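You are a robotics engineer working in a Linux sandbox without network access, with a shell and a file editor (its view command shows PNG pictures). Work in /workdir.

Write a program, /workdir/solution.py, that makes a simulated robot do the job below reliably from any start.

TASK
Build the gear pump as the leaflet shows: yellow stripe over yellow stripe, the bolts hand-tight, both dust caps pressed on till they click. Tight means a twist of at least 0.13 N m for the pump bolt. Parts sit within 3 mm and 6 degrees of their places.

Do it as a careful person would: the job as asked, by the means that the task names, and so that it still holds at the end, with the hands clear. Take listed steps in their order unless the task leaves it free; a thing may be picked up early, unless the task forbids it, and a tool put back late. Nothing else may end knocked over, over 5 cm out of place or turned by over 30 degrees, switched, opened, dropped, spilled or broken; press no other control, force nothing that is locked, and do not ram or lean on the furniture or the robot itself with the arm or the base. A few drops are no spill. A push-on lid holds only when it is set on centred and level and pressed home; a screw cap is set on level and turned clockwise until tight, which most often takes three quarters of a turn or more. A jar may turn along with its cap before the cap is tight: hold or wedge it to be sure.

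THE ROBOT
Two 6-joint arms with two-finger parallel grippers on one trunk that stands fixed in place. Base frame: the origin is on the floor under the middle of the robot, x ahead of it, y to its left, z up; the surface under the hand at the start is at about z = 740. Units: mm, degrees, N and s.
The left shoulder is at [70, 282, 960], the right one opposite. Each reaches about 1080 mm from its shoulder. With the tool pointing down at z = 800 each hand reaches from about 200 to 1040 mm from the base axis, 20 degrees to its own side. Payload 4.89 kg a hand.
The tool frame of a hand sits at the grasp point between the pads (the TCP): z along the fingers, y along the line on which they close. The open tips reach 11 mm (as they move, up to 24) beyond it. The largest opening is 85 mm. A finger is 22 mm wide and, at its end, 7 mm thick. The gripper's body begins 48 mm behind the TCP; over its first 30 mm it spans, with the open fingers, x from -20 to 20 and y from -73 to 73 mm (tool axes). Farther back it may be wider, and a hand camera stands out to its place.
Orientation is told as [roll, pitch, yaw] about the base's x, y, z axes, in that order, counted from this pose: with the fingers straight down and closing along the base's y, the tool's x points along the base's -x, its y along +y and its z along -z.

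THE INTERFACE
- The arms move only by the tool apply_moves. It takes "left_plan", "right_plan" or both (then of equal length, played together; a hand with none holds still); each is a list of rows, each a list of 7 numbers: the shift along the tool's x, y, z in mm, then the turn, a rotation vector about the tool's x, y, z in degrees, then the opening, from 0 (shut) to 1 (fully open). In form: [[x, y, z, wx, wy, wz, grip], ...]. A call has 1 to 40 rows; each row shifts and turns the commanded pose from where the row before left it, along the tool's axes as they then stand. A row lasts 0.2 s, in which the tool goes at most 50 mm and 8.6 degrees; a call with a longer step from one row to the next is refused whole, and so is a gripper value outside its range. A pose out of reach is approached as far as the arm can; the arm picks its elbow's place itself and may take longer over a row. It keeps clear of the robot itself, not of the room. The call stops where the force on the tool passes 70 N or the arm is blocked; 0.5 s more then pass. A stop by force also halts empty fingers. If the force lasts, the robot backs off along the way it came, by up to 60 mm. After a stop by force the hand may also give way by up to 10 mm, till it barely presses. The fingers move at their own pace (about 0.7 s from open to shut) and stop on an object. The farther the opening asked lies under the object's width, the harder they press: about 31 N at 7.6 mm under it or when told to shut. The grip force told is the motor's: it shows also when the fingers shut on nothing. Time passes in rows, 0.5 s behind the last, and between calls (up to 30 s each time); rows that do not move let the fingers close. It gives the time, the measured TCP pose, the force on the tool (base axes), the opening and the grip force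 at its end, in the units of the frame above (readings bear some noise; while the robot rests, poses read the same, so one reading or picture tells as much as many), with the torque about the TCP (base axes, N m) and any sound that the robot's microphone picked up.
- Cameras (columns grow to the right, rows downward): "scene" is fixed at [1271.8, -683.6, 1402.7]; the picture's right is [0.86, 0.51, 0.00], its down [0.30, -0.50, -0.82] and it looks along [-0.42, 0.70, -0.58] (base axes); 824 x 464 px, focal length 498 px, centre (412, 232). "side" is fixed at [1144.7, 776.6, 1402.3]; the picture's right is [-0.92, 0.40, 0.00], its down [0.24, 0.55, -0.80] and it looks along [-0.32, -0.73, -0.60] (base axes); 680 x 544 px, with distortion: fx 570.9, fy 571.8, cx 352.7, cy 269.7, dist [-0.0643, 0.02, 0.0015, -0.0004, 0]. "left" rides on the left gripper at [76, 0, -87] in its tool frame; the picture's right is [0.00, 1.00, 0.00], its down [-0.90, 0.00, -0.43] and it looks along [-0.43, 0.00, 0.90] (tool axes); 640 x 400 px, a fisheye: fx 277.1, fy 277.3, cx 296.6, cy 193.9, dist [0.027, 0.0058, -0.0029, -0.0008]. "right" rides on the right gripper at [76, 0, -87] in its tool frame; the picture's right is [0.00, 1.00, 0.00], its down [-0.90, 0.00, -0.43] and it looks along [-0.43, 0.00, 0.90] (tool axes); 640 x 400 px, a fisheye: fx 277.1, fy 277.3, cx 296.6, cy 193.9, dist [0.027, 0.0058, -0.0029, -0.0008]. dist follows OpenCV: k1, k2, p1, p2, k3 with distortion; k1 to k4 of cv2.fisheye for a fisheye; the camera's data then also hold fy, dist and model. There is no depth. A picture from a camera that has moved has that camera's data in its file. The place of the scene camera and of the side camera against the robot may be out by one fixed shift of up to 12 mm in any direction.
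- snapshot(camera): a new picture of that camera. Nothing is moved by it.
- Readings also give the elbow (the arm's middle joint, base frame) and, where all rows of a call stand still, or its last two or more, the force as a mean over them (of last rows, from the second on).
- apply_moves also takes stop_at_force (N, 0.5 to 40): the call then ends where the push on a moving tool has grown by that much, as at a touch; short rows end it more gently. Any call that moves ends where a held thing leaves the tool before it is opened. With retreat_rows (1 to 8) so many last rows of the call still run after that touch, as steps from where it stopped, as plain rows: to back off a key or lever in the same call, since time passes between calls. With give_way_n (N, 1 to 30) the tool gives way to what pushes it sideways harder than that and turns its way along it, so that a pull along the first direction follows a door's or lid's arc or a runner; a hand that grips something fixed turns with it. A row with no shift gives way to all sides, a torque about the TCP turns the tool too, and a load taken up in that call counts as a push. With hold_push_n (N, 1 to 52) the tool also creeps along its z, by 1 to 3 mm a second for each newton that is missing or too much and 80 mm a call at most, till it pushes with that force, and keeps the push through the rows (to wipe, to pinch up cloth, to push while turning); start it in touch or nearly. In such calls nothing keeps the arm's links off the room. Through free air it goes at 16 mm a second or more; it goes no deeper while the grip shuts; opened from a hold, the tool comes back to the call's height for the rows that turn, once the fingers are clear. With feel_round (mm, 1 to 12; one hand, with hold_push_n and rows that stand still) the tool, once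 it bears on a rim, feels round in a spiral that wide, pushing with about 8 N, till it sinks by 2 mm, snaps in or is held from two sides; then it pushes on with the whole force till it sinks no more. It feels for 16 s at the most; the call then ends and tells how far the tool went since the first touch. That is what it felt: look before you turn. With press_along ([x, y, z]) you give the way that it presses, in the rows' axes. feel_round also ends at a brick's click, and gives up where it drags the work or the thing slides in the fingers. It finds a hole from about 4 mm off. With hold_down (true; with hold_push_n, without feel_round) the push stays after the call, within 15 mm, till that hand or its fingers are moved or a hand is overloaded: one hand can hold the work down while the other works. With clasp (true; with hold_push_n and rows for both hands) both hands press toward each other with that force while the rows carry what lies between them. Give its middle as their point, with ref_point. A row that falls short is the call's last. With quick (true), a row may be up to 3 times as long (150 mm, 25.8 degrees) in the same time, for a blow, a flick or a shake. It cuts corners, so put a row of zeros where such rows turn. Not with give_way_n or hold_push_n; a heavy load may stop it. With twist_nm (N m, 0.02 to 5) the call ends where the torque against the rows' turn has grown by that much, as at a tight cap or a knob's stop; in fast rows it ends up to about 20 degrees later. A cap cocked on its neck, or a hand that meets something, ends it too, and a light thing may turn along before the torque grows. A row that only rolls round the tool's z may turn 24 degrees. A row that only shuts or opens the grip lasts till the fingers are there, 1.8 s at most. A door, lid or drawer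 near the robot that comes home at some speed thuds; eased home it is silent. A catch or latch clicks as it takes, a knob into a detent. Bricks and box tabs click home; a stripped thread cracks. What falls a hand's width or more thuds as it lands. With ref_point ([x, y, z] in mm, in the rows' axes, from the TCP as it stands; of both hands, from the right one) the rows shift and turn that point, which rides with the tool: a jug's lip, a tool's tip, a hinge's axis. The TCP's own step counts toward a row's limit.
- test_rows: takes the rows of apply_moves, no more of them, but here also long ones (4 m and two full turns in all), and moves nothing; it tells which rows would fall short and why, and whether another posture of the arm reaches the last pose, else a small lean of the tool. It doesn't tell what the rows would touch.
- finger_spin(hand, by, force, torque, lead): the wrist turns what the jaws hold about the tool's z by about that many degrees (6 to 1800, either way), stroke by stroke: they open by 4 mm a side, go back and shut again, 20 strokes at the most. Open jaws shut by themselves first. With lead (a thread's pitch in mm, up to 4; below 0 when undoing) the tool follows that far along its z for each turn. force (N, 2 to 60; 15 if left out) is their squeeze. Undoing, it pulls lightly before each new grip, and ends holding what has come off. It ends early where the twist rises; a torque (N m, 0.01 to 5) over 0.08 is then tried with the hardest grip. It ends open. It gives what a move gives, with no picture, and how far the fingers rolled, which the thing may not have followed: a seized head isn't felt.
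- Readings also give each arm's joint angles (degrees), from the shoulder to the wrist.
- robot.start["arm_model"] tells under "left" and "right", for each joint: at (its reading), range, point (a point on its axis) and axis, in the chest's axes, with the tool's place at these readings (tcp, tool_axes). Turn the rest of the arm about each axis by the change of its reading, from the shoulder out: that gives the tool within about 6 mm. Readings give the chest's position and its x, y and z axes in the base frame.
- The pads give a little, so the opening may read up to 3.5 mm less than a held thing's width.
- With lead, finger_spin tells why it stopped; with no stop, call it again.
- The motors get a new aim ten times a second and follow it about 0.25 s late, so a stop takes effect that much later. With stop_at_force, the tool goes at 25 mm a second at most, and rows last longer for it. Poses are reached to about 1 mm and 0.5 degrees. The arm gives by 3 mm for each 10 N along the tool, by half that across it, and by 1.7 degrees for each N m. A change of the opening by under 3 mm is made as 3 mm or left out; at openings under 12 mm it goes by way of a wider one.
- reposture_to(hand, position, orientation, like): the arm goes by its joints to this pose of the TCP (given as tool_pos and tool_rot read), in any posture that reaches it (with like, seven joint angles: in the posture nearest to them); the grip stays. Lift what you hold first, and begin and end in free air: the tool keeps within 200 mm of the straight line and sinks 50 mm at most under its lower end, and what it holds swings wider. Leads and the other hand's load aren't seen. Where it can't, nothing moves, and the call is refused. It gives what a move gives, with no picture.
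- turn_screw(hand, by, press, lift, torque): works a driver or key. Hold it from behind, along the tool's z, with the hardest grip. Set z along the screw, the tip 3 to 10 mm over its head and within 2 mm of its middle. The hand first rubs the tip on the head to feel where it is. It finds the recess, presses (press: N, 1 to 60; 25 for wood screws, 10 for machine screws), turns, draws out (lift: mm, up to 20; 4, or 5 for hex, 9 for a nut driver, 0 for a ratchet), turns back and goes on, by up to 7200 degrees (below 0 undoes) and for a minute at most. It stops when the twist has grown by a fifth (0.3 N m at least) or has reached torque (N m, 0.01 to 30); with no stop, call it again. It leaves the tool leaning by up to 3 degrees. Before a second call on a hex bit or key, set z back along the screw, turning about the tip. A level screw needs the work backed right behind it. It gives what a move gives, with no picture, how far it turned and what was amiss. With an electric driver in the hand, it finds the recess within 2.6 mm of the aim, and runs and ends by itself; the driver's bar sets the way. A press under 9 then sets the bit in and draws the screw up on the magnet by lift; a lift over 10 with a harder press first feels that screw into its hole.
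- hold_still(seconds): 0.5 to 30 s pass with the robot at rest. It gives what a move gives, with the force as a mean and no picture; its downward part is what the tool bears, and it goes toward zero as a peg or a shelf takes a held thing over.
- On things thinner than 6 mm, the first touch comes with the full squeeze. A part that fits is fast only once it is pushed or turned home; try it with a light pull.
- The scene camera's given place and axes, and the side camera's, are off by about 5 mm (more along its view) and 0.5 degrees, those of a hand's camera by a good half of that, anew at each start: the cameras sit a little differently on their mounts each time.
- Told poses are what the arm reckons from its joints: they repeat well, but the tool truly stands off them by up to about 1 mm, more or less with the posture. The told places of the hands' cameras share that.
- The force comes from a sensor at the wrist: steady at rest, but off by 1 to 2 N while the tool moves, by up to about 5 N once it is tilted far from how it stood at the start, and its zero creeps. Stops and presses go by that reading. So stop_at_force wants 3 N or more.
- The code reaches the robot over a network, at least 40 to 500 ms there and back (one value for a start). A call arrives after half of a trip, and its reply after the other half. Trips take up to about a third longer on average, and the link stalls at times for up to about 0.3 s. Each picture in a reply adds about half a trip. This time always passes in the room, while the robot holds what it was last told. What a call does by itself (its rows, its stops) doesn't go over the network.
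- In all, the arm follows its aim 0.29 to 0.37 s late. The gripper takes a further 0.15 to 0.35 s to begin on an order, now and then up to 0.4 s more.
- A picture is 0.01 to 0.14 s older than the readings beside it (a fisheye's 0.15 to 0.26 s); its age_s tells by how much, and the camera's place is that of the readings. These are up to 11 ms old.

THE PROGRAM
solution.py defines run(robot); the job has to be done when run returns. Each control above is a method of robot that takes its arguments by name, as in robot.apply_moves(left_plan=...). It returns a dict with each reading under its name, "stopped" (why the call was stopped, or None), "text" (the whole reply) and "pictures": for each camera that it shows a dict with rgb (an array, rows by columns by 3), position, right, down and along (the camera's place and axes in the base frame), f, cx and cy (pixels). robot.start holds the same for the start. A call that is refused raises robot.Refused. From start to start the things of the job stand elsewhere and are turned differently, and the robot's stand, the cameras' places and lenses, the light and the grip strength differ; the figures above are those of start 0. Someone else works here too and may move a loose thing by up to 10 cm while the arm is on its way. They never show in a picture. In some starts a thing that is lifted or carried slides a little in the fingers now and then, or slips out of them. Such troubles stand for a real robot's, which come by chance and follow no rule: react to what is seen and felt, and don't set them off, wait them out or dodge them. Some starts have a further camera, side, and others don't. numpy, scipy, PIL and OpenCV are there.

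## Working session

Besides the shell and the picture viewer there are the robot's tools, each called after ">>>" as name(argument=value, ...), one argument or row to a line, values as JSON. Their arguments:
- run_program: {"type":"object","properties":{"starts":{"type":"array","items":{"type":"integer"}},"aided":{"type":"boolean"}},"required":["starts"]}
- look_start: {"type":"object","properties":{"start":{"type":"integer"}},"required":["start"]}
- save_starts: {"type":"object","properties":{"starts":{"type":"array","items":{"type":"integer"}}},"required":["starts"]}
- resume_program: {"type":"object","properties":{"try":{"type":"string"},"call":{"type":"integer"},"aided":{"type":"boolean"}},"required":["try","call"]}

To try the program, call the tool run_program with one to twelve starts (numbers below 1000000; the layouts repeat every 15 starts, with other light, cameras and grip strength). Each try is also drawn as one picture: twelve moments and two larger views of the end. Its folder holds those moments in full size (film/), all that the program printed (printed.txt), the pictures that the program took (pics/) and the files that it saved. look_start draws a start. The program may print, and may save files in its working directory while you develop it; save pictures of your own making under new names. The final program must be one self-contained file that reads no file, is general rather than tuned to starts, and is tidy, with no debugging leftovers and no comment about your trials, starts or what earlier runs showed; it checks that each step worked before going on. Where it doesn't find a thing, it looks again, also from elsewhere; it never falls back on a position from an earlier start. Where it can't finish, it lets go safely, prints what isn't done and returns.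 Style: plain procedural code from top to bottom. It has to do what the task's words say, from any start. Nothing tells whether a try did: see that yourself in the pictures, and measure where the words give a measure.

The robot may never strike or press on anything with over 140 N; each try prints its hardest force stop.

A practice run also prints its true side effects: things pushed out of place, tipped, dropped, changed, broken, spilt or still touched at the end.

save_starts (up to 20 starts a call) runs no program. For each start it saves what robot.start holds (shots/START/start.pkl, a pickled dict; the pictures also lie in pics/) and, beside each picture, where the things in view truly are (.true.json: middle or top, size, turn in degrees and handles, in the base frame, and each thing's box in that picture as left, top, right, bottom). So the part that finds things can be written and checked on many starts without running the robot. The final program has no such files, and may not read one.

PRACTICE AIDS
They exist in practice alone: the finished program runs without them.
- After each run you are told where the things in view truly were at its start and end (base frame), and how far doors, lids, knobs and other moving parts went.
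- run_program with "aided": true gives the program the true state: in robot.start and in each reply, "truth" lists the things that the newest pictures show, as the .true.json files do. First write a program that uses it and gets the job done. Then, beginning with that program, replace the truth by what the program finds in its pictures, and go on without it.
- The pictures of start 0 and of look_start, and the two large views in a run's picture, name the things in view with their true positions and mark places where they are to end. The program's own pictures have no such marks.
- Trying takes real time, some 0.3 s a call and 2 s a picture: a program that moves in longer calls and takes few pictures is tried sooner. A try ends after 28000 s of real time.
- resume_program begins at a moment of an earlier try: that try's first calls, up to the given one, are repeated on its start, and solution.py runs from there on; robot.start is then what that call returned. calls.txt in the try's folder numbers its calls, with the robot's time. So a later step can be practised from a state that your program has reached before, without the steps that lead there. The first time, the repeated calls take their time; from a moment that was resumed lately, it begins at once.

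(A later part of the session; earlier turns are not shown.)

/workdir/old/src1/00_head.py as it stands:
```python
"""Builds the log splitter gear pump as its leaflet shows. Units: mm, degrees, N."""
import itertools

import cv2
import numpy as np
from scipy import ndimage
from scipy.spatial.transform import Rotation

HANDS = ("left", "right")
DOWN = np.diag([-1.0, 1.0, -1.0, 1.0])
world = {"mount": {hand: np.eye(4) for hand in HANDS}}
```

```bash
cd /workdir; cat src/00_head.py src/05_kit.py src/10_geometry.py src/15_arm.py
```

```text
"""Builds the gear pump as its leaflet shows. Units: mm, degrees, N.

The hands' cameras map the bench and are calibrated on the pump's base. Each part is then
looked at closely, gripped, set down and gripped anew where reach asks for it, worked into
its place under a light push, and checked by touch.
"""
import functools
import itertools

import cv2
import numpy as np
from scipy import ndimage
from scipy.spatial.transform import Rotation

BENCH = 740.0
SIDE = {"left": 1, "right": -1}
DOWN = np.diag([-1.0, 1.0, -1.0, 1.0])
UP = np.array([0.0, 0.0, 1.0])

world = {}


class Trouble(Exception):
    """Something that another attempt may get over."""


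# ---------------------------------------------------------------- the kit

# Logarithms of red over green, blue over green and brightness, each relative to the bench mat.
COLOURS = {"mat": (0, 0, 0), "orange": (0.61, -0.2, 0), "slate": (0.08, 0.23, 0.2), "wood": (0.38, -0.2, 0.2),
           "bronze": (0.5, -0.62, 0.1), "steel": (0.16, 0.15, 0.5), "grey": (0.14, 0.17, 0.1),
           "black": (0.16, 0.15, -0.4), "yellow": (0.33, -0.8, 0.4),
           "red": (1.15, 0.06, 0), "blue": (-0.24, 0.72, 0)}


def slab(colour, size_x, size_y, low, high, corner=4.0, at=(0, 0), edged=True):
    """A box with rounded upright edges; edged says that its outline shows well in pictures."""
    return {"colour": colour, "middle": np.array([*at, (low + high) / 2]), "corner": corner, "edged": edged,
            "half": np.array([size_x, size_y, high - low]) / 2, "chamfer": 0.0}


def rod(colour, diameter, low, high, at=(0, 0), edged=True, chamfer=0.0):
    return dict(slab(colour, diameter, diameter, low, high, diameter / 2, at, edged), chamfer=chamfer)


def pair(x, radius):
    return [(-x, 0, radius), (x, 0, radius)]


BORE_X, DOWEL_X, PORT_Y = 15.5, 46.0, 15.0
BOLT_PLACES = [(-42, -19), (42, 19), (42, -19), (-42, 19)]
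BOLT_HOLES = [(x, y, 5.6) for x, y in BOLT_PLACES]
STRIPE_X = -27.5
LEAFLET_ON_FOOT = ((0, -9, 137), (60, 0, 0))

# Each shape stands on z = 0 as in the finished pump; the holes are in its first piece, a cap's from below.
PIECES = {
    "leaflet": [slab(None, 420, 305, -1.5, 1.5, 1)],
    "leaflet foot": [slab("no mat", 420, 190, 0, 6, 1)],
    "base": [slab("slate", 108, 58, 42, 62), slab("orange", 170, 100, 0, 6, 2, edged=False),
             slab(None, 14, 58, 6, 42, 1, (-46, 0), False), slab(None, 14, 58, 6, 42, 1, (46, 0), False),
             slab(None, 90, 10, 5, 6, 1, (0, -40), False), slab(None, 90, 10, 5, 6, 1, (0, 40), False)],
    "tall rack": [slab("wood", 190, 50, 0, 60)],
    "low rack": [slab("wood", 180, 40, 0, 45)],
    "plate stand": [slab(None, 96, 72, 0, 8.5)],
    "wear plate": [slab("bronze", 108, 58, 0, 8)],
    "housing": [slab("steel", 108, 58, 0, 22)],
    "cover": [slab("black", 108, 58, 0, 28), slab("yellow", 8, 17, 27, 28.2, 0.5, (STRIPE_X, -20.5)),
              rod(None, 15.5, 28, 42, (0, PORT_Y)), rod(None, 10.5, 28, 42, (0, -PORT_Y))],
    "drive gear": [rod("grey", 12, 0, 100, chamfer=1.0), rod("grey", 36, 56, 78, edged=False)],
    "idler gear": [rod("grey", 12, 0, 62, chamfer=1.0), rod("grey", 36, 18, 40, edged=False)],
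    "dowel": [rod("grey", 8, 0, 50, chamfer=1.0)],
    "bushing": [rod("bronze", 20, 0, 20, chamfer=0.4)],
    "bolt": [rod("steel", 10, 21, 65), rod("grey", 9, 0, 21), rod("steel", 20, 65, 67), rod("steel", 17, 67, 76)],
    "red cap": [rod("red", 18, 0, 18, chamfer=0.7)],
    "blue cap": [rod("blue", 23, 0, 18, chamfer=0.7)],
}
HOLES = {
    "base": pair(BORE_X, 10.3) + pair(DOWEL_X, 4.2) + BOLT_HOLES,
    "wear plate": pair(BORE_X, 10.7) + pair(DOWEL_X, 4.4) + BOLT_HOLES,
    "housing": pair(BORE_X, 18.7) + pair(DOWEL_X, 4.4) + BOLT_HOLES,
    "cover": BOLT_HOLES,
    "bushing": [(0, 0, 6.5)],
    "red cap": [(0, 0, 6.0)],
    "blue cap": [(0, 0, 8.5)],
}
SHELVES = {"wear plate": 9, "idler gear": 42, "dowel": 34}
PLATES, CAPS = ("wear plate", "housing", "cover"), ("red cap", "blue cap")
COUNTS = {"wear plate": 1, "housing": 1, "cover": 1, "idler gear": 1, "drive gear": 1, "dowel": 2,
          "bushing": 4, "red cap": 1, "blue cap": 1, "bolt": 4}

# The leaflet's steps: the part, the place of its foot in the base's frame, and the height at which it first meets a guide.
STEPS = ([("bushing", (x, 0, 50), 62) for x in (-BORE_X, BORE_X)]
         + [("dowel", (x, 0, 50), 62) for x in (-DOWEL_X, DOWEL_X)]
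         + [("wear plate", (0, 0, 62), 100), ("idler gear", (BORE_X, 0, 52), 70), ("drive gear", (-BORE_X, 0, 14), 70),
            ("housing", (0, 0, 70), 114)]
         + [("bushing", (x, 0, 92), 114) for x in (-BORE_X, BORE_X)]
         + [("cover", (0, 0, 92.7), 114)]
         + [("bolt", (x, y, 62), 121) for x, y in BOLT_PLACES]
         + [("red cap", (0, -PORT_Y, 122), 135), ("blue cap", (0, PORT_Y, 122), 135)])
BOLT_TRAVEL = 6.0

# The width by which an upright part is held, and how far down it the fingertips may reach.
HOLDS = {"bushing": (20, 8), "dowel": (8, 30), "idler gear": (12, 44), "drive gear": (12, 82), "bolt": (18, 68.5),
         "red cap": (18, 6), "blue cap": (23, 6), "wear plate": (58, 1), "housing": (58, 4), "cover": (58, 8)}


# ---------------------------------------------------------------- poses and solids

def frame(position=(0, 0, 0), turn=(0, 0, 0)):
    """A 4 x 4 pose from a position and a rotation vector."""
    pose = np.eye(4)
    pose[:3, :3] = cv2.Rodrigues(np.radians(np.array(turn, float)))[0]
    pose[:3, 3] = position
    return pose


def flat(x, y, z, yaw=0.0):
    return frame((x, y, z), (0, 0, yaw))


def pointing(yaw, tilt):
    """The tool pointing down, its fingers swung by tilt away from its camera's side."""
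    return flat(0, 0, 0, yaw) @ frame(turn=(0, -tilt, 0)) @ DOWN


def inverse(pose):
    return np.linalg.inv(pose)


def carry(pose, points):
    return np.asarray(points, float) @ pose[:3, :3].T + pose[:3, 3]


def shifted(pose, shift):
    moved = pose.copy()
    moved[..., :3, 3] += shift
    return moved


def raised(pose, height):
    return shifted(pose, (0, 0, height))


def turned(pose, turn, about):
    """The pose after a turn, given in the base's axes, about a point."""
    return frame(about, turn) @ shifted(pose, -np.asarray(about))


def turn_of(pose):
    return np.degrees(Rotation.from_matrix(pose[..., :3, :3]).as_rotvec())


def yaw_of(pose):
    return np.degrees(np.arctan2(pose[1, 0], pose[0, 0]))


def length(vector):
    return np.sqrt(np.einsum("...i,...i", vector, vector))


def unit(vector):
    return vector / (length(vector)[..., None] + 1e-12)


def ring(radius, count, start=0.0):
    angles = np.radians(start + np.arange(count) * 360 / count)
    return radius * np.stack([np.cos(angles), np.sin(angles), 0 * angles], 1)


def gap(a, b):
    """Distance and angle between two poses."""
    return length(a[..., :3, 3] - b[..., :3, 3]), length(turn_of(inverse(a) @ b))


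def between(a, b, step, turn_step=7.0):
    """Poses along the straight way from a to b, without a and with b."""
    distance, angle = gap(a, b)
    count = int(max(1, np.ceil(distance / step), np.ceil(angle / turn_step)))
    turn, shift = turn_of(inverse(a) @ b), b[:3, 3] - a[:3, 3]
    return [shifted(a @ frame(turn=turn * share), shift * share) for share in np.arange(1, count + 1) / count]


def make_thing(kind, pose, pieces=None):
    pieces = pieces or PIECES[kind]
    low = np.min([piece["middle"] - piece["half"] for piece in pieces], 0)
    high = np.max([piece["middle"] + piece["half"] for piece in pieces], 0)
    return {"kind": kind, "pose": pose, "pieces": pieces, "fitted": False, "middle": (low + high) / 2,
            "corners": np.array(list(itertools.product(*zip(low, high))))}


def middle_of(thing):
    return carry(thing["pose"], thing["middle"])


def height_of(kind):
    return max(piece["middle"][2] + piece["half"][2] for piece in PIECES[kind])


def others(*things):
    return [thing for thing in world["things"] if not any(thing is one for one in things)]


def piece_distance(piece, points):
    over = abs(points - piece["middle"]) - piece["half"]
    x, y, z = over[..., 0] + piece["corner"], over[..., 1] + piece["corner"], over[..., 2]
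    side = np.hypot(np.maximum(x, 0), np.maximum(y, 0)) + np.minimum(np.maximum(x, y), 0) - piece["corner"]
    return np.hypot(np.maximum(side, 0), np.maximum(z, 0)) + np.minimum(np.maximum(side, z), 0)


def distance_to(things, points, far=90.0):
    """Each point's distance to the nearest of these things, below 0 inside."""
    nearest = np.full(points.shape[:-1], far)
    for thing in things:
        corners = carry(thing["pose"], thing["corners"])
        near = np.ones(nearest.shape, bool)
        for axis, (low, high) in enumerate(zip(corners.min(0) - far, corners.max(0) + far)):
            near &= (points[..., axis] > low) & (points[..., axis] < high)
        if near.any():
            local = carry(inverse(thing["pose"]), points[near])
            nearest[near] = np.min([nearest[near]] + [piece_distance(piece, local) for piece in thing["pieces"]], 0)
    return nearest


def rim_of(piece, spacing):
    """Points round a piece at the height of its middle, with the way outward at each."""
    corner, (x, y) = piece["corner"], piece["half"][:2] - piece["corner"]
    points, outward = [], []
    for quarter, centre in enumerate(np.array([(x, y, 0), (-x, y, 0), (-x, -y, 0), (x, -y, 0)])):
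        count = int(np.ceil(2.5 * corner / spacing))
        ways = ring(1, 4 * count, 45 / count)[quarter * count:(quarter + 1) * count]
        side, reach = ring(1, 4)[quarter], (y, x)[quarter % 2]
        steps = int(np.ceil(2 * reach / spacing))
        back = (np.arange(steps)[:, None] + 0.5) * 2 * reach / max(steps, 1) * np.cross(side, UP)
        points += [centre + corner * side + back, centre + corner * ways]
        outward += [np.tile(side, (len(back), 1)), ways]
    return piece["middle"] + np.vstack(points), np.vstack(outward)


def skin_of(kind):
    """Points on a part's sides, in its own frame."""
    rims = [(piece, rim_of(piece, 14)[0]) for piece in PIECES[kind]]
    return np.vstack([rim + share * piece["half"][2] * UP for piece, rim in rims
                      for share in np.linspace(-1, 1, 2 + int(piece["half"][2] / 8))])


def resting(kind, way):
    """How a thing rests on a level surface at z = 0."""
    if way == "lying" and kind == "bolt":
        return frame((-38, 0, 4.6), (0, 85.2, 0))
    if way == "lying":
        return frame((-height_of(kind) / 2, 0, max(piece["half"][0] for piece in PIECES[kind])), (0, 90, 0))
    return frame((0, 0, height_of(kind)), (180, 0, 0)) if way == "upside down" else np.eye(4)


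# ---------------------------------------------------------------- the arms

UPPER_ARM, FOREARM, WRIST_ASIDE, WRIST_AHEAD, HAND_LENGTH = 425.0, 392.0, 134.0, 100.0, 242.0
CAMERA_PLACE = np.array([76.0, 0.0, -87.0])
JOINT_RANGES = np.array([(-120, 120), (-60, 108), (9, 160), (-20, 250), (18, 162), (-172, 172)], float)


def shoulder_of(hand):
    return np.array([60.0, 420.0 * SIDE[hand], 960.0])


def joints_for(hand, poses):
    """The six joint angles for each tool pose; not finite where the arm cannot take it."""
    side, x, z = SIDE[hand], poses[..., :3, 0], poses[..., :3, 2]
    hub = poses[..., :3, 3] - HAND_LENGTH * z - shoulder_of(hand)
    with np.errstate(invalid="ignore"):
        heading = np.arctan2(hub[..., 1], hub[..., 0]) + side * np.arcsin(WRIST_ASIDE / length(hub[..., :2]))
        ahead = np.stack([np.cos(heading), np.sin(heading), 0 * heading], -1)
        left = np.cross(UP, ahead)
        link = unit(np.cross(z, left))
        wrist = hub - WRIST_AHEAD * link
        out, up = (wrist * ahead).sum(-1), wrist[..., 2]
        elbow = np.arccos((out ** 2 + up ** 2 - UPPER_ARM ** 2 - FOREARM ** 2) / (2 * UPPER_ARM * FOREARM))
        lift = np.arctan2(out, up) - np.arctan2(FOREARM * np.sin(elbow), UPPER_ARM + FOREARM * np.cos(elbow))
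        pitch = lift + elbow + np.arctan2(link[..., 2], (link * ahead).sum(-1))
        swing = np.pi / 2 + side * np.arctan2((z * left).sum(-1), (z * np.cross(left, link)).sum(-1))
        roll = side * np.arctan2((np.cross(link, x) * z).sum(-1), -(link * x).sum(-1))
        joints = np.degrees(np.stack([-side * heading, lift, elbow, pitch, swing, roll], -1))
    return joints


def links_of(hand, joints):
    """The tool poses for these joint angles, and balls (x, y, z, radius) that enclose the arm."""
    side, angles = SIDE[hand], np.radians(joints)[..., None]
    heading, lift, elbow, pitch, swing, roll = np.moveaxis(angles, -2, 0)
    ahead = np.concatenate([np.cos(heading), -side * np.sin(heading), 0 * heading], -1)
    left = np.cross(UP, ahead)
    inward = -side * left
    bend = shoulder_of(hand) + UPPER_ARM * (ahead * np.sin(lift) + UP * np.cos(lift))
    wrist = bend + FOREARM * (ahead * np.sin(lift + elbow) + UP * np.cos(lift + elbow))
    link = ahead * np.cos(lift + elbow - pitch) - UP * np.sin(lift + elbow - pitch)
    hub = wrist + WRIST_ASIDE * inward + WRIST_AHEAD * link
    z = np.cross(left, link) * np.sin(swing) + inward * np.cos(swing)
    x = side * np.cross(z, link) * np.sin(roll) - link * np.cos(roll)
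    poses = np.zeros(z.shape[:-1] + (4, 4))
    poses[..., :3, :], poses[..., 3, 3] = np.stack([x, np.cross(z, x), z, hub + HAND_LENGTH * z], -1), 1
    tubes = [(shoulder_of(hand) + 138 * inward, bend + 138 * inward, 54, 12), (bend + 27 * inward, bend + 147 * inward, 58, 5),
             (bend + 7 * inward, wrist + 7 * inward, 42, 14), (wrist - 20 * inward, wrist + 120 * inward, 44, 5),
             (hub - 110 * link, hub + 10 * link, 44, 5), (hub - 20 * z, hub + 100 * z, 44, 5)]
    balls = [np.concatenate([a + (b - a) * share, radius + 0 * heading], -1)
             for a, b, radius, count in tubes for share in np.linspace(0, 1, count)]
    return poses, np.stack(balls, -2)


def tip_reach(width):
    """How far the fingertips stand beyond the TCP at this opening."""
    return float(np.interp(width, (0, 10, 21, 34, 47, 59, 72, 85), (24, 24.4, 24.1, 23.1, 21.6, 19.4, 15.9, 10.7)))


def finger_balls(width):
    """The finger on the +y side as balls in the tool's frame: the pad, and the links behind it."""
    y, z = width / 2, tip_reach(width)
    crank = np.interp(width, (0, 58, 85), (56, 62, 62)), np.interp(width, (0, 85), (-64, -88))
    pad = [(x, y + out, z - back, 0) for x in np.linspace(-11, 11, 5)
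           for out, back in ((0, 0), (7, 0), (0, 9), (14, 7), (0, 18), (15, 18), (0, 28), (17, 28), (0, 37))]
    links = [ball for x in (-1, 1) for ball in (
        (7 * x, y + 17, z - 40, 6.5), (9 * x, y + 25.5, z - 51, 7), (14 * x, y + 7.5, z - 44.5, 6),
        (9 * x, (y + 25.5 + crank[0]) / 2, (z - 51 + crank[1]) / 2, 8), (9 * x, *crank, 9))]
    return np.array(pad, float), np.array(links)


def hand_balls(width):
    finger = np.vstack(finger_balls(width))
    body = [(x, y, -60, 12) for x in (-8, 8) for y in (-25, 0, 25)]
    body += [(0, 0, -105, 42), (-41, 0, -100, 26), (48, 0, -108, 20), (72, 0, -96, 24), (90, 0, -96, 24)]
    return np.vstack([finger, finger * (1, -1, 1, 1), body])


def within_ranges(joints):
    return ((joints > JOINT_RANGES[:, 0]) & (joints < JOINT_RANGES[:, 1])).all(-1)


def room_at(hand, joints, balls, things):
    """The least distance of the arm and these tool balls to the bench and to each thing, for each row of joint angles."""
    poses, arm = links_of(hand, joints)
    centres = np.concatenate([arm[..., :3], balls[:, :3] @ poses[:, :3, :3].swapaxes(1, 2) + poses[:, None, :3, 3]], 1)
    radii = np.concatenate([arm[0, :, 3], balls[:, 3]])
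    low, high = centres - radii[:, None], centres + radii[:, None]
    room = np.full((1 + len(things), len(joints)), 40.0)
    room[0] = low[..., 2].min(1) - BENCH
    for row, thing in zip(room[1:], things):
        corners = carry(thing["pose"], thing["corners"])
        near = low[..., 2] < corners[:, 2].max() + 40
        near[near] = ((low[near] < corners.max(0) + 40) & (high[near] > corners.min(0) - 40)).all(1)
        which, ball = np.nonzero(near)
        np.minimum.at(row, which, distance_to([thing], centres[near], 110.0) - radii[ball])
    return room


def strain(hand, poses, width, things):
    """How awkward each tool pose is, by its nearness to things and to the joints' ends; infinite where it cannot be."""
    joints = joints_for(hand, poses)
    cost, able = np.full(len(poses), np.inf), within_ranges(joints)
    if able.any():
        joints = joints[able]
        room = room_at(hand, joints, hand_balls(width), things)
        nearness = (6 / (np.maximum(room[1:], 0) + 1) ** 1.3 * (room[1:] < 25)).sum(0)
        awkward = nearness + (14 / joints[:, 2]) ** 2 + 0.3 * (joints[:, 5] / 172) ** 4
        cost[able] = np.where(room.min(0) > 0.4, awkward, np.inf)
    return cost


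def chain(stops):
    """Joint angles in small steps through these stops."""
    pace = np.array([0.7, 0.7, 1.0, 2.0, 2.0, 4.0])
    legs = [np.linspace(a, b, 2 + int((abs(b - a) / pace).sum()))[1:] for a, b in zip(stops, stops[1:])]
    return np.vstack([stops[0]] + legs)


def find_route(hand, start, goal, balls, things):
    """Tool poses from start to goal that keep clear of everything, or None."""
    first, last = joints_for(hand, np.array([start, goal]))
    if not np.isfinite([first, last]).all():
        return None
    end_room = room_at(hand, np.array([first, last]), balls, things).min(0)
    lift, fold = np.array([0, -1, 0, -1, 0, 0]), np.array([0, -0.8, 1, 0.2, 0, 0])
    lifts = sorted(itertools.product((0, 3, 6, 10, 15, 22), repeat=2), key=sum)
    detours = [[first + a * lift, last + b * lift] for a, b in lifts]
    chance = np.random.default_rng(0)
    for _ in range(120):
        a, b, c = chance.uniform(0, (12, 12, 30))
        halfway = first + chance.uniform() * (last - first) + c * lift + chance.normal(0, 20) * fold
        halfway += chance.normal(0, (12, 0, 0, 10, 10, 30))
        detours.append([first + a * lift + chance.uniform(0, 12) * fold, halfway, last + b * lift + chance.uniform(0, 12) * fold])
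    for wanted, detour in itertools.product((22, 8), detours):
        joints = chain([first, *detour, last])
        ends = np.array([first, last])
        if ((joints < np.minimum(JOINT_RANGES[:, 0], ends.min(0))) | (joints > np.maximum(JOINT_RANGES[:, 1], ends.max(0)))).any():
            continue
        poses = links_of(hand, joints)[0]
        gone = np.r_[0, np.cumsum(length(np.diff(poses[:, :3, 3], axis=0)))]
        need = np.minimum(*(room - 1.5 + 0.25 * np.maximum(way - 50, 0) for room, way in zip(end_room, (gone, gone[-1] - gone))))
        if (room_at(hand, joints, balls, things).min(0) > np.minimum(need, wanted)).all():
            return poses
    return None
```

```bash
cd /workdir; cat src/20_motion.py src/30_camera.py src/35_finding.py
```

```text
# ---------------------------------------------------------------- talking to the robot

def note(reply):
    world["reply"] = reply
    world["sounds"] += str(reply.get("heard", ""))
    return reply


def tool_pose(hand):
    reply = world["reply"]
    pose = frame(reply[hand + "_tool_pos"])
    pose[:3, :3] = Rotation.from_euler("xyz", reply[hand + "_tool_rot"], degrees=True).as_matrix()
    return pose @ DOWN


def opening(hand):
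    return world["reply"][hand + "_width"]


def play(hand, poses, **options):
    """Runs the commanded pose through these poses. Gives False where the robot stopped early."""
    for first in range(0, len(poses), 40):
        way = np.array([world["aim"][hand], *poses[first:first + 40]])
        steps = inverse(way[:-1]) @ way[1:]
        rows = np.c_[steps[:, :3, 3], turn_of(steps), np.full(len(steps), min(world["grip"][hand] / 85, 1))]
        reply = note(world["robot"].apply_moves(**{hand + "_plan": rows.tolist()}, **options))
        world["aim"][hand], reached = way[-1], tool_pose(hand)
        if reply["stopped"] or "hold_push_n" in options:
            line = unit(way[-1, :3, 3] - way[0, :3, 3])
            on_line = shifted(way[-1], line * ((reached - way[-1])[:3, 3] @ line))
            distance, angle = gap(on_line, reached)
            world["aim"][hand] = on_line if "stop_at_force" in options and distance < 1.5 and angle < 2 else reached
        if reply["stopped"]:
            return False
    return True


def take_up_drift(hand):
    """In free air: draws the reckoned commanded pose toward the measured one."""
    aim, reached = world["aim"][hand], tool_pose(hand)
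    distance, angle = gap(aim, reached)
    share = 1.0 if distance > 1.5 or angle > 1.2 else 0.4
    world["aim"][hand] = shifted(aim @ frame(turn=share * turn_of(inverse(aim) @ reached)), share * (reached - aim)[:3, 3])


def glide(hand, pose, step=15.0):
    """A straight move through free air."""
    if not play(hand, between(world["aim"][hand], pose, step)):
        raise Trouble("the arm was stopped on its way")
    take_up_drift(hand)


def feel(hand, pose, push, step=3.0):
    """A straight move that ends at a touch. Gives the distance that is left."""
    start = world["aim"][hand]
    play(hand, between(start, pose, step), stop_at_force=push)
    return (pose - tool_pose(hand))[:3, 3] @ unit((pose - start)[:3, 3])


def set_grip(hand, width):
    world["grip"][hand] = width
    play(hand, [world["aim"][hand]])


def obstacles(hand, *spared):
    """What this hand has to keep clear of, the other arm's resting place included."""
    idle_arm = make_thing("arm", flat(400, -530 * SIDE[hand], 1060), [slab(None, 700, 300, 0, 450)])
    return others(world["held"] and world["held"]["thing"], *spared) + [idle_arm]


def carried_balls(hand):
    """Balls that enclose the hand and what it holds."""
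    held = world["held"]
    if not held:
        return np.vstack([hand_balls(opening(hand)), hand_balls(world["grip"][hand])])
    skin = carry(held["pose"], skin_of(held["thing"]["kind"]))
    return np.vstack([hand_balls(opening(hand)), np.c_[skin, np.zeros(len(skin))]])


def travel(hand, goal):
    """Takes the hand to a pose round everything, slowly at both ends. The other arm makes room first."""
    if world["busy"] not in (None, hand):
        park(world["busy"])
    world["busy"] = hand
    route = find_route(hand, world["aim"][hand], goal, carried_balls(hand), obstacles(hand))
    if route is None:
        raise Trouble("no free way for the arm")
    distance, angle = gap(route[:-1], route[1:])
    gone = np.cumsum(distance)
    rows = np.cumsum(np.maximum(distance / np.minimum(36, 8 + 0.35 * np.minimum(gone, gone[-1] - gone)), angle / 7.5))
    chosen = [route[0]] + [route[1:][rows <= row][-1] for row in np.arange(1, rows[-1]) if rows[0] <= row] + [goal]
    if not play(hand, [pose for a, b in zip(chosen, chosen[1:]) for pose in between(a, b, 48, 8.4)]):
        raise Trouble("the arm was stopped on its way")
    take_up_drift(hand)
    distance, angle = gap(world["aim"][hand], goal)
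    if distance > 15 or angle > 8:
        raise Trouble("the arm fell short")
    if distance > 1.5 or angle > 1.2:
        glide(hand, goal)


def park(hand):
    travel(hand, flat(600, 520 * SIDE[hand], 1090) @ DOWN)
    world["busy"] = None


def easiest(hand, poses, width, extra=0.0):
    """The tool pose that is least awkward and near at hand, with its cost."""
    with np.errstate(invalid="ignore"):
        far = np.nan_to_num(abs(joints_for(hand, poses) - joints_for(hand, world["aim"][hand])).max(1))
    cost = strain(hand, poses, width, obstacles(hand)) + far / 400 + extra
    return poses[np.argmin(cost)], cost.min()


def look(hand):
    note(world["robot"].hold_still(seconds=0.5))
    picture = world["robot"].snapshot(camera=hand)["pictures"][hand]
    return make_view(hand, picture, tool_pose(hand), opening(hand))


def slant_of(poses, point):
    """The tangent of the angle from the vertical under which the hand's camera sees a point given in the tool's frame."""
    ray = poses[..., :3, :3] @ (np.array(point) - CAMERA_PLACE)
    return length(ray[..., :2]) / np.maximum(-ray[..., 2], 1)


def viewpoint(hand, point, distance, views):
    """A tool pose for a steep look at a point, unlike those of these views, with its cost."""
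    poses = np.array([shifted(pointing(yaw, tilt), point) @ frame((0, 0, -distance))
                      for yaw in range(0, 360, 15) for tilt in (-55, -45, -35, -25, -12, 0, 15, 30)])
    rays = unit(poses[:, :3, :3] @ CAMERA_PLACE + poses[:, :3, 3] - point)
    alike = sum(3 * np.maximum(1 - length(rays - unit(eye_of(view) - point)) / 0.7, 0) for view in views)
    return easiest(hand, poses, world["grip"][hand], slant_of(poses, (0, 0, distance)) ** 2 + alike)


def looks_at(point, distance, count, hands=SIDE):
    """Views of a point from unlike sides, each by whichever of these hands has the better one."""
    views = []
    for _ in range(count):
        pose, cost, hand = min(((*viewpoint(hand, point, distance, views), hand) for hand in hands),
                               key=lambda choice: choice[1] + 1.5 * (choice[2] != world["busy"]))
        if not np.isfinite(cost):
            raise Trouble("no place to look from")
        travel(hand, pose)
        views.append(look(hand))
    return views


# ---------------------------------------------------------------- pictures

def make_view(hand, picture, tool, width):
    """A picture of a hand's camera, with the fingers masked and its colours taken relative to the bench mat."""
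    told = np.eye(4)
    told[:3] = np.array([picture[key] for key in ("right", "down", "along", "position")], float).T
    rgb = cv2.GaussianBlur(picture["rgb"].astype(np.float32), (0, 0), 0.6)
    view = {"hand": hand, "told": told, "dist": [float(k) for k in picture["dist"]],
            "focal": np.array([picture["f"], picture["fy"]]), "centre": np.array([picture["cx"], picture["cy"]])}
    rows, columns = np.indices(rgb.shape[:2])
    free = (np.hypot(columns - picture["cx"], rows - picture["cy"]) < 1.1 * picture["f"]).astype(np.uint8)
    pad, links = finger_balls(width)
    links = (links[:, None, :3] + (links[:, None, 3:] + 3) * np.vstack([np.eye(3), -np.eye(3)])).reshape(-1, 3)
    palm = np.array([(x, y, z) for x in (-22, 22) for y in (0, 40) for z in (-48, -90)])
    knuckle = np.vstack([pad[pad[:, 1] > width / 2, :3], links[links[:, 1] > width / 2 + 8]])
    for mirror, points in itertools.product(((1, 1, 1), (1, -1, 1)), (pad[:, :3], knuckle, np.vstack([links, palm[palm[:, 1] > 0]]), palm)):
        cv2.fillConvexPoly(free, cv2.convexHull(project(view, carry(tool, points * mirror)).round().astype(np.int32)), 0)
    view["free"] = cv2.erode(free, np.ones((3, 3), np.uint8), borderValue=0)
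    logs = np.log(rgb + 6)
    red, blue = logs[..., 0] - logs[..., 1], logs[..., 2] - logs[..., 1]
    green = (free > 0) & (red < -0.08) & (blue > red - 0.15) & (blue < 0.12)
    view["rgb"] = rgb / np.median(rgb[green] if green.sum() > 500 else rgb[free > 0], axis=0)
    return view


def camera_pose(view):
    return view["told"] @ view.get("mount", world["mount"][view["hand"]])


def eye_of(view):
    return camera_pose(view)[:3, 3]


def project(view, points):
    pose = camera_pose(view).astype(points.dtype)
    local = (points - pose[:3, 3]) @ pose[:3, :3]
    radius = np.hypot(local[..., 0], local[..., 1]) + 1e-9
    angle = np.arctan2(radius, local[..., 2])
    a2, k = np.minimum(angle, 1.5) ** 2, view["dist"]
    bent = angle * (1 + a2 * (k[0] + a2 * (k[1] + a2 * (k[2] + a2 * k[3]))))
    return view["centre"] + view["focal"] * local[..., :2] * (bent / radius)[..., None]


def sample(image, pixels):
    """The picture's values at an array of pixel places."""
    places = pixels.astype(np.float32).reshape(-1, pixels.shape[-2], 2)
    values = cv2.remap(image, places[..., 0], places[..., 1], cv2.INTER_LINEAR)
    return values.reshape(pixels.shape[:-1] + image.shape[2:])


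def likeness(rgb, colour):
    """From 0 to 1, how like a colour of the kit these values are."""
    logs = np.log(rgb + 0.03)
    red, blue, bright = COLOURS[colour]
    tint = (logs[..., 0] - logs[..., 1] - red) ** 2 + (logs[..., 2] - logs[..., 1] - blue) ** 2
    shade = (logs[..., 0] + logs[..., 1] + logs[..., 2]) / 3 - bright
    vivid = (red ** 2 + blue ** 2) ** 0.5
    return np.exp(-0.5 * (tint / (0.06 + 0.2 * vivid) ** 2 + (shade / (0.4 + 0.5 * vivid)) ** 2))


# ---------------------------------------------------------------- fitting outlines

def in_sight(points, eye, screens):
    """Whether nothing of these things stands between each point and the eye."""
    rays = points[:, None] + unit(eye - points)[:, None] * np.r_[1.5, 3:60:2.0, 60:120:6.0][:, None]
    return distance_to(screens, rays, 5.0).min(1) > -0.3


def outline_of(thing, pose, eye, screens):
    """The thing's edges that show from the eye, in its own frame: points and their tangents."""
    local = carry(inverse(pose), eye)
    points, tangents = [], []
    for piece in thing["pieces"]:
        if not piece["edged"]:
            continue
        rim, outward = rim_of(piece, np.clip(piece["half"][:2].max() / 3, 2, 5) if piece["half"].max() < 100 else 15)
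        facing = (unit(local - rim) * outward).sum(1) > 0.15
        for end in (1, -1):
            edge = rim + end * piece["half"][2] * UP
            face_shows = end * (local[2] - edge[0, 2]) > 0
            shows = facing | face_shows
            shows &= (distance_to([dict(thing, pose=np.eye(4))], edge + 0.4 * (outward + end * UP)) > 0.2) | (piece["half"][2] < 1)
            points.append((edge - piece["chamfer"] * (outward if face_shows else end * UP))[shows])
            tangents.append(np.cross(UP, outward)[shows])
        if piece["corner"] == piece["half"][0]:
            way = (local - piece["middle"]) * (1, 1, 0)
            sine, spacing = min(piece["corner"] / length(way), 1.0), 2.5 * length(local - piece["middle"]) / length(way)
            along = np.arange(spacing / 2 - piece["half"][2], piece["half"][2] - spacing / 3, spacing)[:, None] * UP
            for side in (1, -1):
                graze = sine * unit(way) + side * np.sqrt(1 - sine ** 2) * np.cross(UP, unit(way))
                points.append(piece["middle"] + piece["corner"] * graze + along)
                tangents.append(np.tile(UP, (len(along), 1)))
    body = thing["pieces"][0]
    face = body["middle"][2] + np.sign(local[2] - body["middle"][2]) * body["half"][2]
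    for x, y, radius in [] if thing["kind"] in CAPS and face > 0 else HOLES.get(thing["kind"], []):
        ways = ring(1, int(np.clip(3 * radius, 16, 36)))
        edge = (x, y, face) + radius * ways
        shows = np.all([np.hypot(edge[:, 0] - a, edge[:, 1] - b) > r - 0.1 for a, b, r in HOLES[thing["kind"]]], 0)
        points.append(edge[shows])
        tangents.append(np.cross(UP, ways)[shows])
    points, tangents = np.vstack(points), np.vstack(tangents)
    shows = in_sight(carry(pose, points), eye, [dict(thing, pose=pose)] + screens)
    return points[shows], tangents[shows]


def find_edges(view, pose, outline, span):
    """For each outline point the nearest strong edge across it: place, normal, weight, and whether it is in view."""
    points = carry(pose, outline[0])
    pixels = project(view, points)
    normal = unit(project(view, points + 0.1 * outline[1] @ pose[:3, :3].T) - pixels)[:, ::-1] * (1, -1)
    offsets = np.arange(-span - 1, span + 1.01, 0.5)
    probes = pixels[:, None] + offsets[None, :, None] * normal[:, None]
    slope = sample(view["rgb"], probes - 0.6 * normal[:, None]) - sample(view["rgb"], probes + 0.6 * normal[:, None])
    fall = length(slope) + 3 * slope.std(2)
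    peak = (fall[:, 1:-1] >= fall[:, :-2]) & (fall[:, 1:-1] >= fall[:, 2:])
    best = 1 + np.argmax(peak * np.sqrt(fall[:, 1:-1]) * np.exp(-0.5 * (offsets[1:-1] / span) ** 2), 1)
    each = np.arange(len(best))
    before, top, after = fall[each, best - 1], fall[each, best], fall[each, best + 1]
    offset = offsets[best] + 0.25 * np.clip((before - after) / np.minimum(before - 2 * top + after, -1e-6), -1, 1)
    seen = sample(view["free"], np.stack([pixels, pixels + offset[:, None] * normal], 1)).min(1) > 0
    weight = seen * peak[each, best - 1] * np.clip((top - 0.04) / 0.15, 0, 1)
    return pixels + offset[:, None] * normal, normal, weight, seen


def fit_edges(thing, scene, spread, spans, screens=()):
    """Fits the numbers that scene(numbers) turns into pairs of a view and the thing's pose.

    Gives the numbers and the share of the visible outline that lies on an edge."""
    spread = np.array(spread, float)
    x = np.zeros(len(spread))
    for span in spans:
        pairs = scene(x * spread)
        outlines = [outline_of(thing, pose, eye_of(view), list(screens)) for view, pose in pairs]
        used = [i for i, outline in enumerate(outlines) if len(outline[0])]
        if not used:
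            return x * spread, 0.0
        edges = {i: find_edges(*pairs[i], outlines[i], span) for i in used}
        weight, seen = (np.concatenate([edges[i][column] for i in used]) for column in (2, 3))

        def misses(numbers):
            moved = scene(numbers * spread)
            return np.concatenate([((project(moved[i][0], carry(moved[i][1], outlines[i][0])) - edges[i][0]) * edges[i][1]).sum(1)
                                   for i in used])

        miss = misses(x)
        slopes = np.stack([(misses(x + 0.01 * step) - miss) / 0.01 for step in np.eye(len(x))], 1)
        change = np.zeros(len(x))
        for _ in range(8):
            trust = weight / (1 + ((miss + slopes @ change) / (0.3 * span)) ** 2)
            change = -np.linalg.solve(slopes.T @ (trust[:, None] * slopes) + 2 * np.eye(len(x)), slopes.T @ (trust * miss) + 2 * x)
        x = x + change
    on_edge = (weight > 0.3) & (abs(miss + slopes @ change) < 1.2)
    return x * spread, on_edge.sum() / max(seen.sum(), 0.3 * len(seen), 12)


def fit_resting(thing, views, screens, spread=3.0, lift=0.01, spans=(5, 3, 2, 1.5)):
    """The pose of a thing at rest that suits these views best, and how well it does."""
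    middle, axis = middle_of(thing), thing["pose"][:3, 2]
    across = np.cross(UP, axis)

    def pose_for(numbers):
        return shifted(turned(thing["pose"], numbers[3] * UP + numbers[4] * across, middle), numbers[:3])

    numbers, share = fit_edges(thing, lambda numbers: [(view, pose_for(numbers)) for view in views],
                               (spread, spread, lift, spread, lift), spans, screens)
    return pose_for(numbers), share


# ---------------------------------------------------------------- finding things

def make_chart(views, low, high, cell):
    """A grid over the bench on which the views are laid, height by height."""
    xs, ys = (np.arange(a, b, cell, dtype=np.float32) for a, b in zip(low, high))
    return {"views": [dict(view, free=view["free"].copy()) for view in views], "cell": cell, "layers": {},
            "places": np.stack(np.meshgrid(xs, ys, indexing="ij"), -1)}


def blank_out(chart, things):
    """Takes known things out of the chart's views, so that they are not mistaken for others."""
    chart["layers"].clear()
    for thing in things:
        for piece in thing["pieces"]:
            rim = rim_of(piece, 12)[0]
            points = carry(thing["pose"], np.vstack([rim + end * piece["half"][2] * UP for end in (1, -1)]))
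            for view in chart["views"] if piece["colour"] != "orange" else []:
                ahead = unit(points - eye_of(view)) @ camera_pose(view)[:3, 2] > 0.2
                if ahead.sum() > 2:
                    hull = cv2.convexHull(project(view, points[ahead]).round().astype(np.int32))
                    cv2.fillConvexPoly(view["free"], hull, 0)
                    cv2.polylines(view["free"], [hull], True, 0, 3)


def laid_views(chart, z):
    """For each view its colours at the chart's places at this height, and how much they count."""
    points = np.dstack([chart["places"], np.full(chart["places"].shape[:2], z, np.float32)])
    for view in chart["views"]:
        pixels, ray = project(view, points), eye_of(view).astype(np.float32) - points
        reach = length(ray)
        yield sample(view["rgb"], pixels), sample(view["free"], pixels) * np.maximum(ray[..., 2] / reach, 0) ** 3 * (300 / reach) ** 2


def layer(chart, colour, z):
    """How much of a colour the views show at each place at this height."""
    if (colour, z) not in chart["layers"] and colour == "no mat":
        chart["layers"][colour, z] = 1 - np.max([(weight > 0) * likeness(rgb, "mat") for rgb, weight in laid_views(chart, z)], 0)
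    if (colour, z) not in chart["layers"]:
        total, weights = 0, 0.02
        for rgb, weight in laid_views(chart, z):
            total, weights = total + weight * likeness(rgb, colour), weights + weight
        chart["layers"][colour, z] = total / weights
    return chart["layers"][colour, z]


@functools.cache
def marks_of(kind, way, cell, bore_weight=0.0):
    """A thing from above: for each colour, places (x, y, z, weight) that have it and, weighted below 0, that do not."""
    rest = resting(kind, way)
    thing = make_thing(kind, rest)
    corners = carry(rest, thing["corners"])
    low, high = corners.min(0) - (5 * cell + 8, 5 * cell + 8, 0), corners.max(0) + (5 * cell + 8, 5 * cell + 8, 0)
    grid = np.stack(np.meshgrid(*(np.arange(a + cell / 4, b, cell / 2) for a, b in zip(low[:2], high[:2])), indexing="ij"), -1)
    top, owner = np.full(grid.shape[:2], -1.0), np.full(grid.shape[:2], -1)
    for z in np.arange(0.1, high[2] + 1, max(1.0, cell / 2)):
        local = carry(inverse(rest), np.dstack([grid, np.full(grid.shape[:2], z)]))
        for index, piece in enumerate(thing["pieces"]):
            inside = piece_distance(piece, local) < cell / 8
            if index == 0 and way == ("upside down" if kind in CAPS else "upright"):
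                for x, y, radius in HOLES.get(kind, []):
                    inside &= np.hypot(local[..., 0] - x, local[..., 1] - y) > radius
            top[inside], owner[inside] = z, index
    marks = {}
    for colour in {piece["colour"] for piece in thing["pieces"]} - {None}:
        own = np.isin(owner, [i for i, piece in enumerate(thing["pieces"]) if piece["colour"] == colour])
        if own.sum() < 12:
            continue
        away, nearest = ndimage.distance_transform_edt(~own, cell / 2, return_indices=True)
        round_about = (away > 1 + cell / 2) & (away < 6 + 2 * cell) & ((owner < 0) | (colour in ("yellow", "slate")))
        bore = round_about & ndimage.binary_fill_holes(own)
        weight = own / own.sum() - round_about / round_about.sum() - bore_weight * bore / max(bore.sum(), 1)
        marks[colour] = np.dstack([grid, top[tuple(nearest)], weight])[weight != 0]
    return marks


def evidence(thing, views, screens):
    """How well the views show a resting part's colours where they belong, and not round about."""
    placing, scores = thing["pose"] @ inverse(resting(thing["kind"], thing["way"])), []
    for colour, rows in marks_of(thing["kind"], thing["way"], *((3.0, 0) if thing["kind"] in PLATES else (1.5, 0.5))).items():
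        points, total, seen = carry(placing, rows[:, :3]), 0, 0
        for view in views:
            pixels = project(view, points)
            shows = sample(view["free"], pixels)
            shows[rows[:, 3] > 0] &= in_sight(points[rows[:, 3] > 0] + UP, eye_of(view), screens)
            total, seen = total + shows * likeness(sample(view["rgb"], pixels), colour), seen + shows.astype(int)
        body, about = np.maximum(rows[:, 3], 0), np.maximum(-rows[:, 3], 0)
        if body @ (seen > 0) > 0.25:
            scores.append(body @ total / (body @ seen) - about.sum() * (about @ total) / (about @ seen + 1e-6))
    return np.exp(np.mean(np.log(np.maximum(scores, 0.01)))) if scores else 0.0


def matches(chart, kind, way, floor):
    """Poses at which the chart shows this thing resting on this floor, with their scores, the best first."""
    rest, cell = resting(kind, way), chart["cell"]
    marks = marks_of(kind, way, cell)
    upright_rod = PIECES[kind][0]["corner"] == PIECES[kind][0]["half"][0] and way != "lying"
    one_way = kind in ("cover", "bolt", "drive gear")
    yaws = [0] if upright_rod else np.arange(0, 360 if one_way else 180, 9 if kind in COUNTS else 3)
    scores, rung = [], 4 * cell
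    for yaw in yaws:
        score = 1.0
        for colour, rows in marks.items():
            cells = np.round(carry(flat(0, 0, 0, yaw), rows[:, :3])[:, :2] / cell).astype(int)
            levels = rung * np.round((floor + rows[:, 2] - 2) / rung) + 2
            reach, total = abs(cells).max(), 0
            for z in np.unique(levels):
                kernel = np.zeros((2 * reach + 1, 2 * reach + 1), np.float32)
                np.add.at(kernel, tuple((cells[levels == z] + reach).T), rows[levels == z, 3])
                total = total + cv2.filter2D(layer(chart, colour, z), -1, kernel, borderType=cv2.BORDER_CONSTANT)
            score = score * np.maximum(total, 0.01) ** (1 / len(marks))
        scores.append(score)
    best, which = np.max(scores, 0), np.argmax(scores, 0)
    peaks = np.argwhere((best == ndimage.maximum_filter(best, int(14 / cell) | 1)) & (best > 0.1))
    found = [(float(best[i, j]), flat(*chart["places"][i, j], floor, yaws[which[i, j]]) @ rest) for i, j in peaks]
    return sorted(found, key=lambda match: -match[0])[:60]
```

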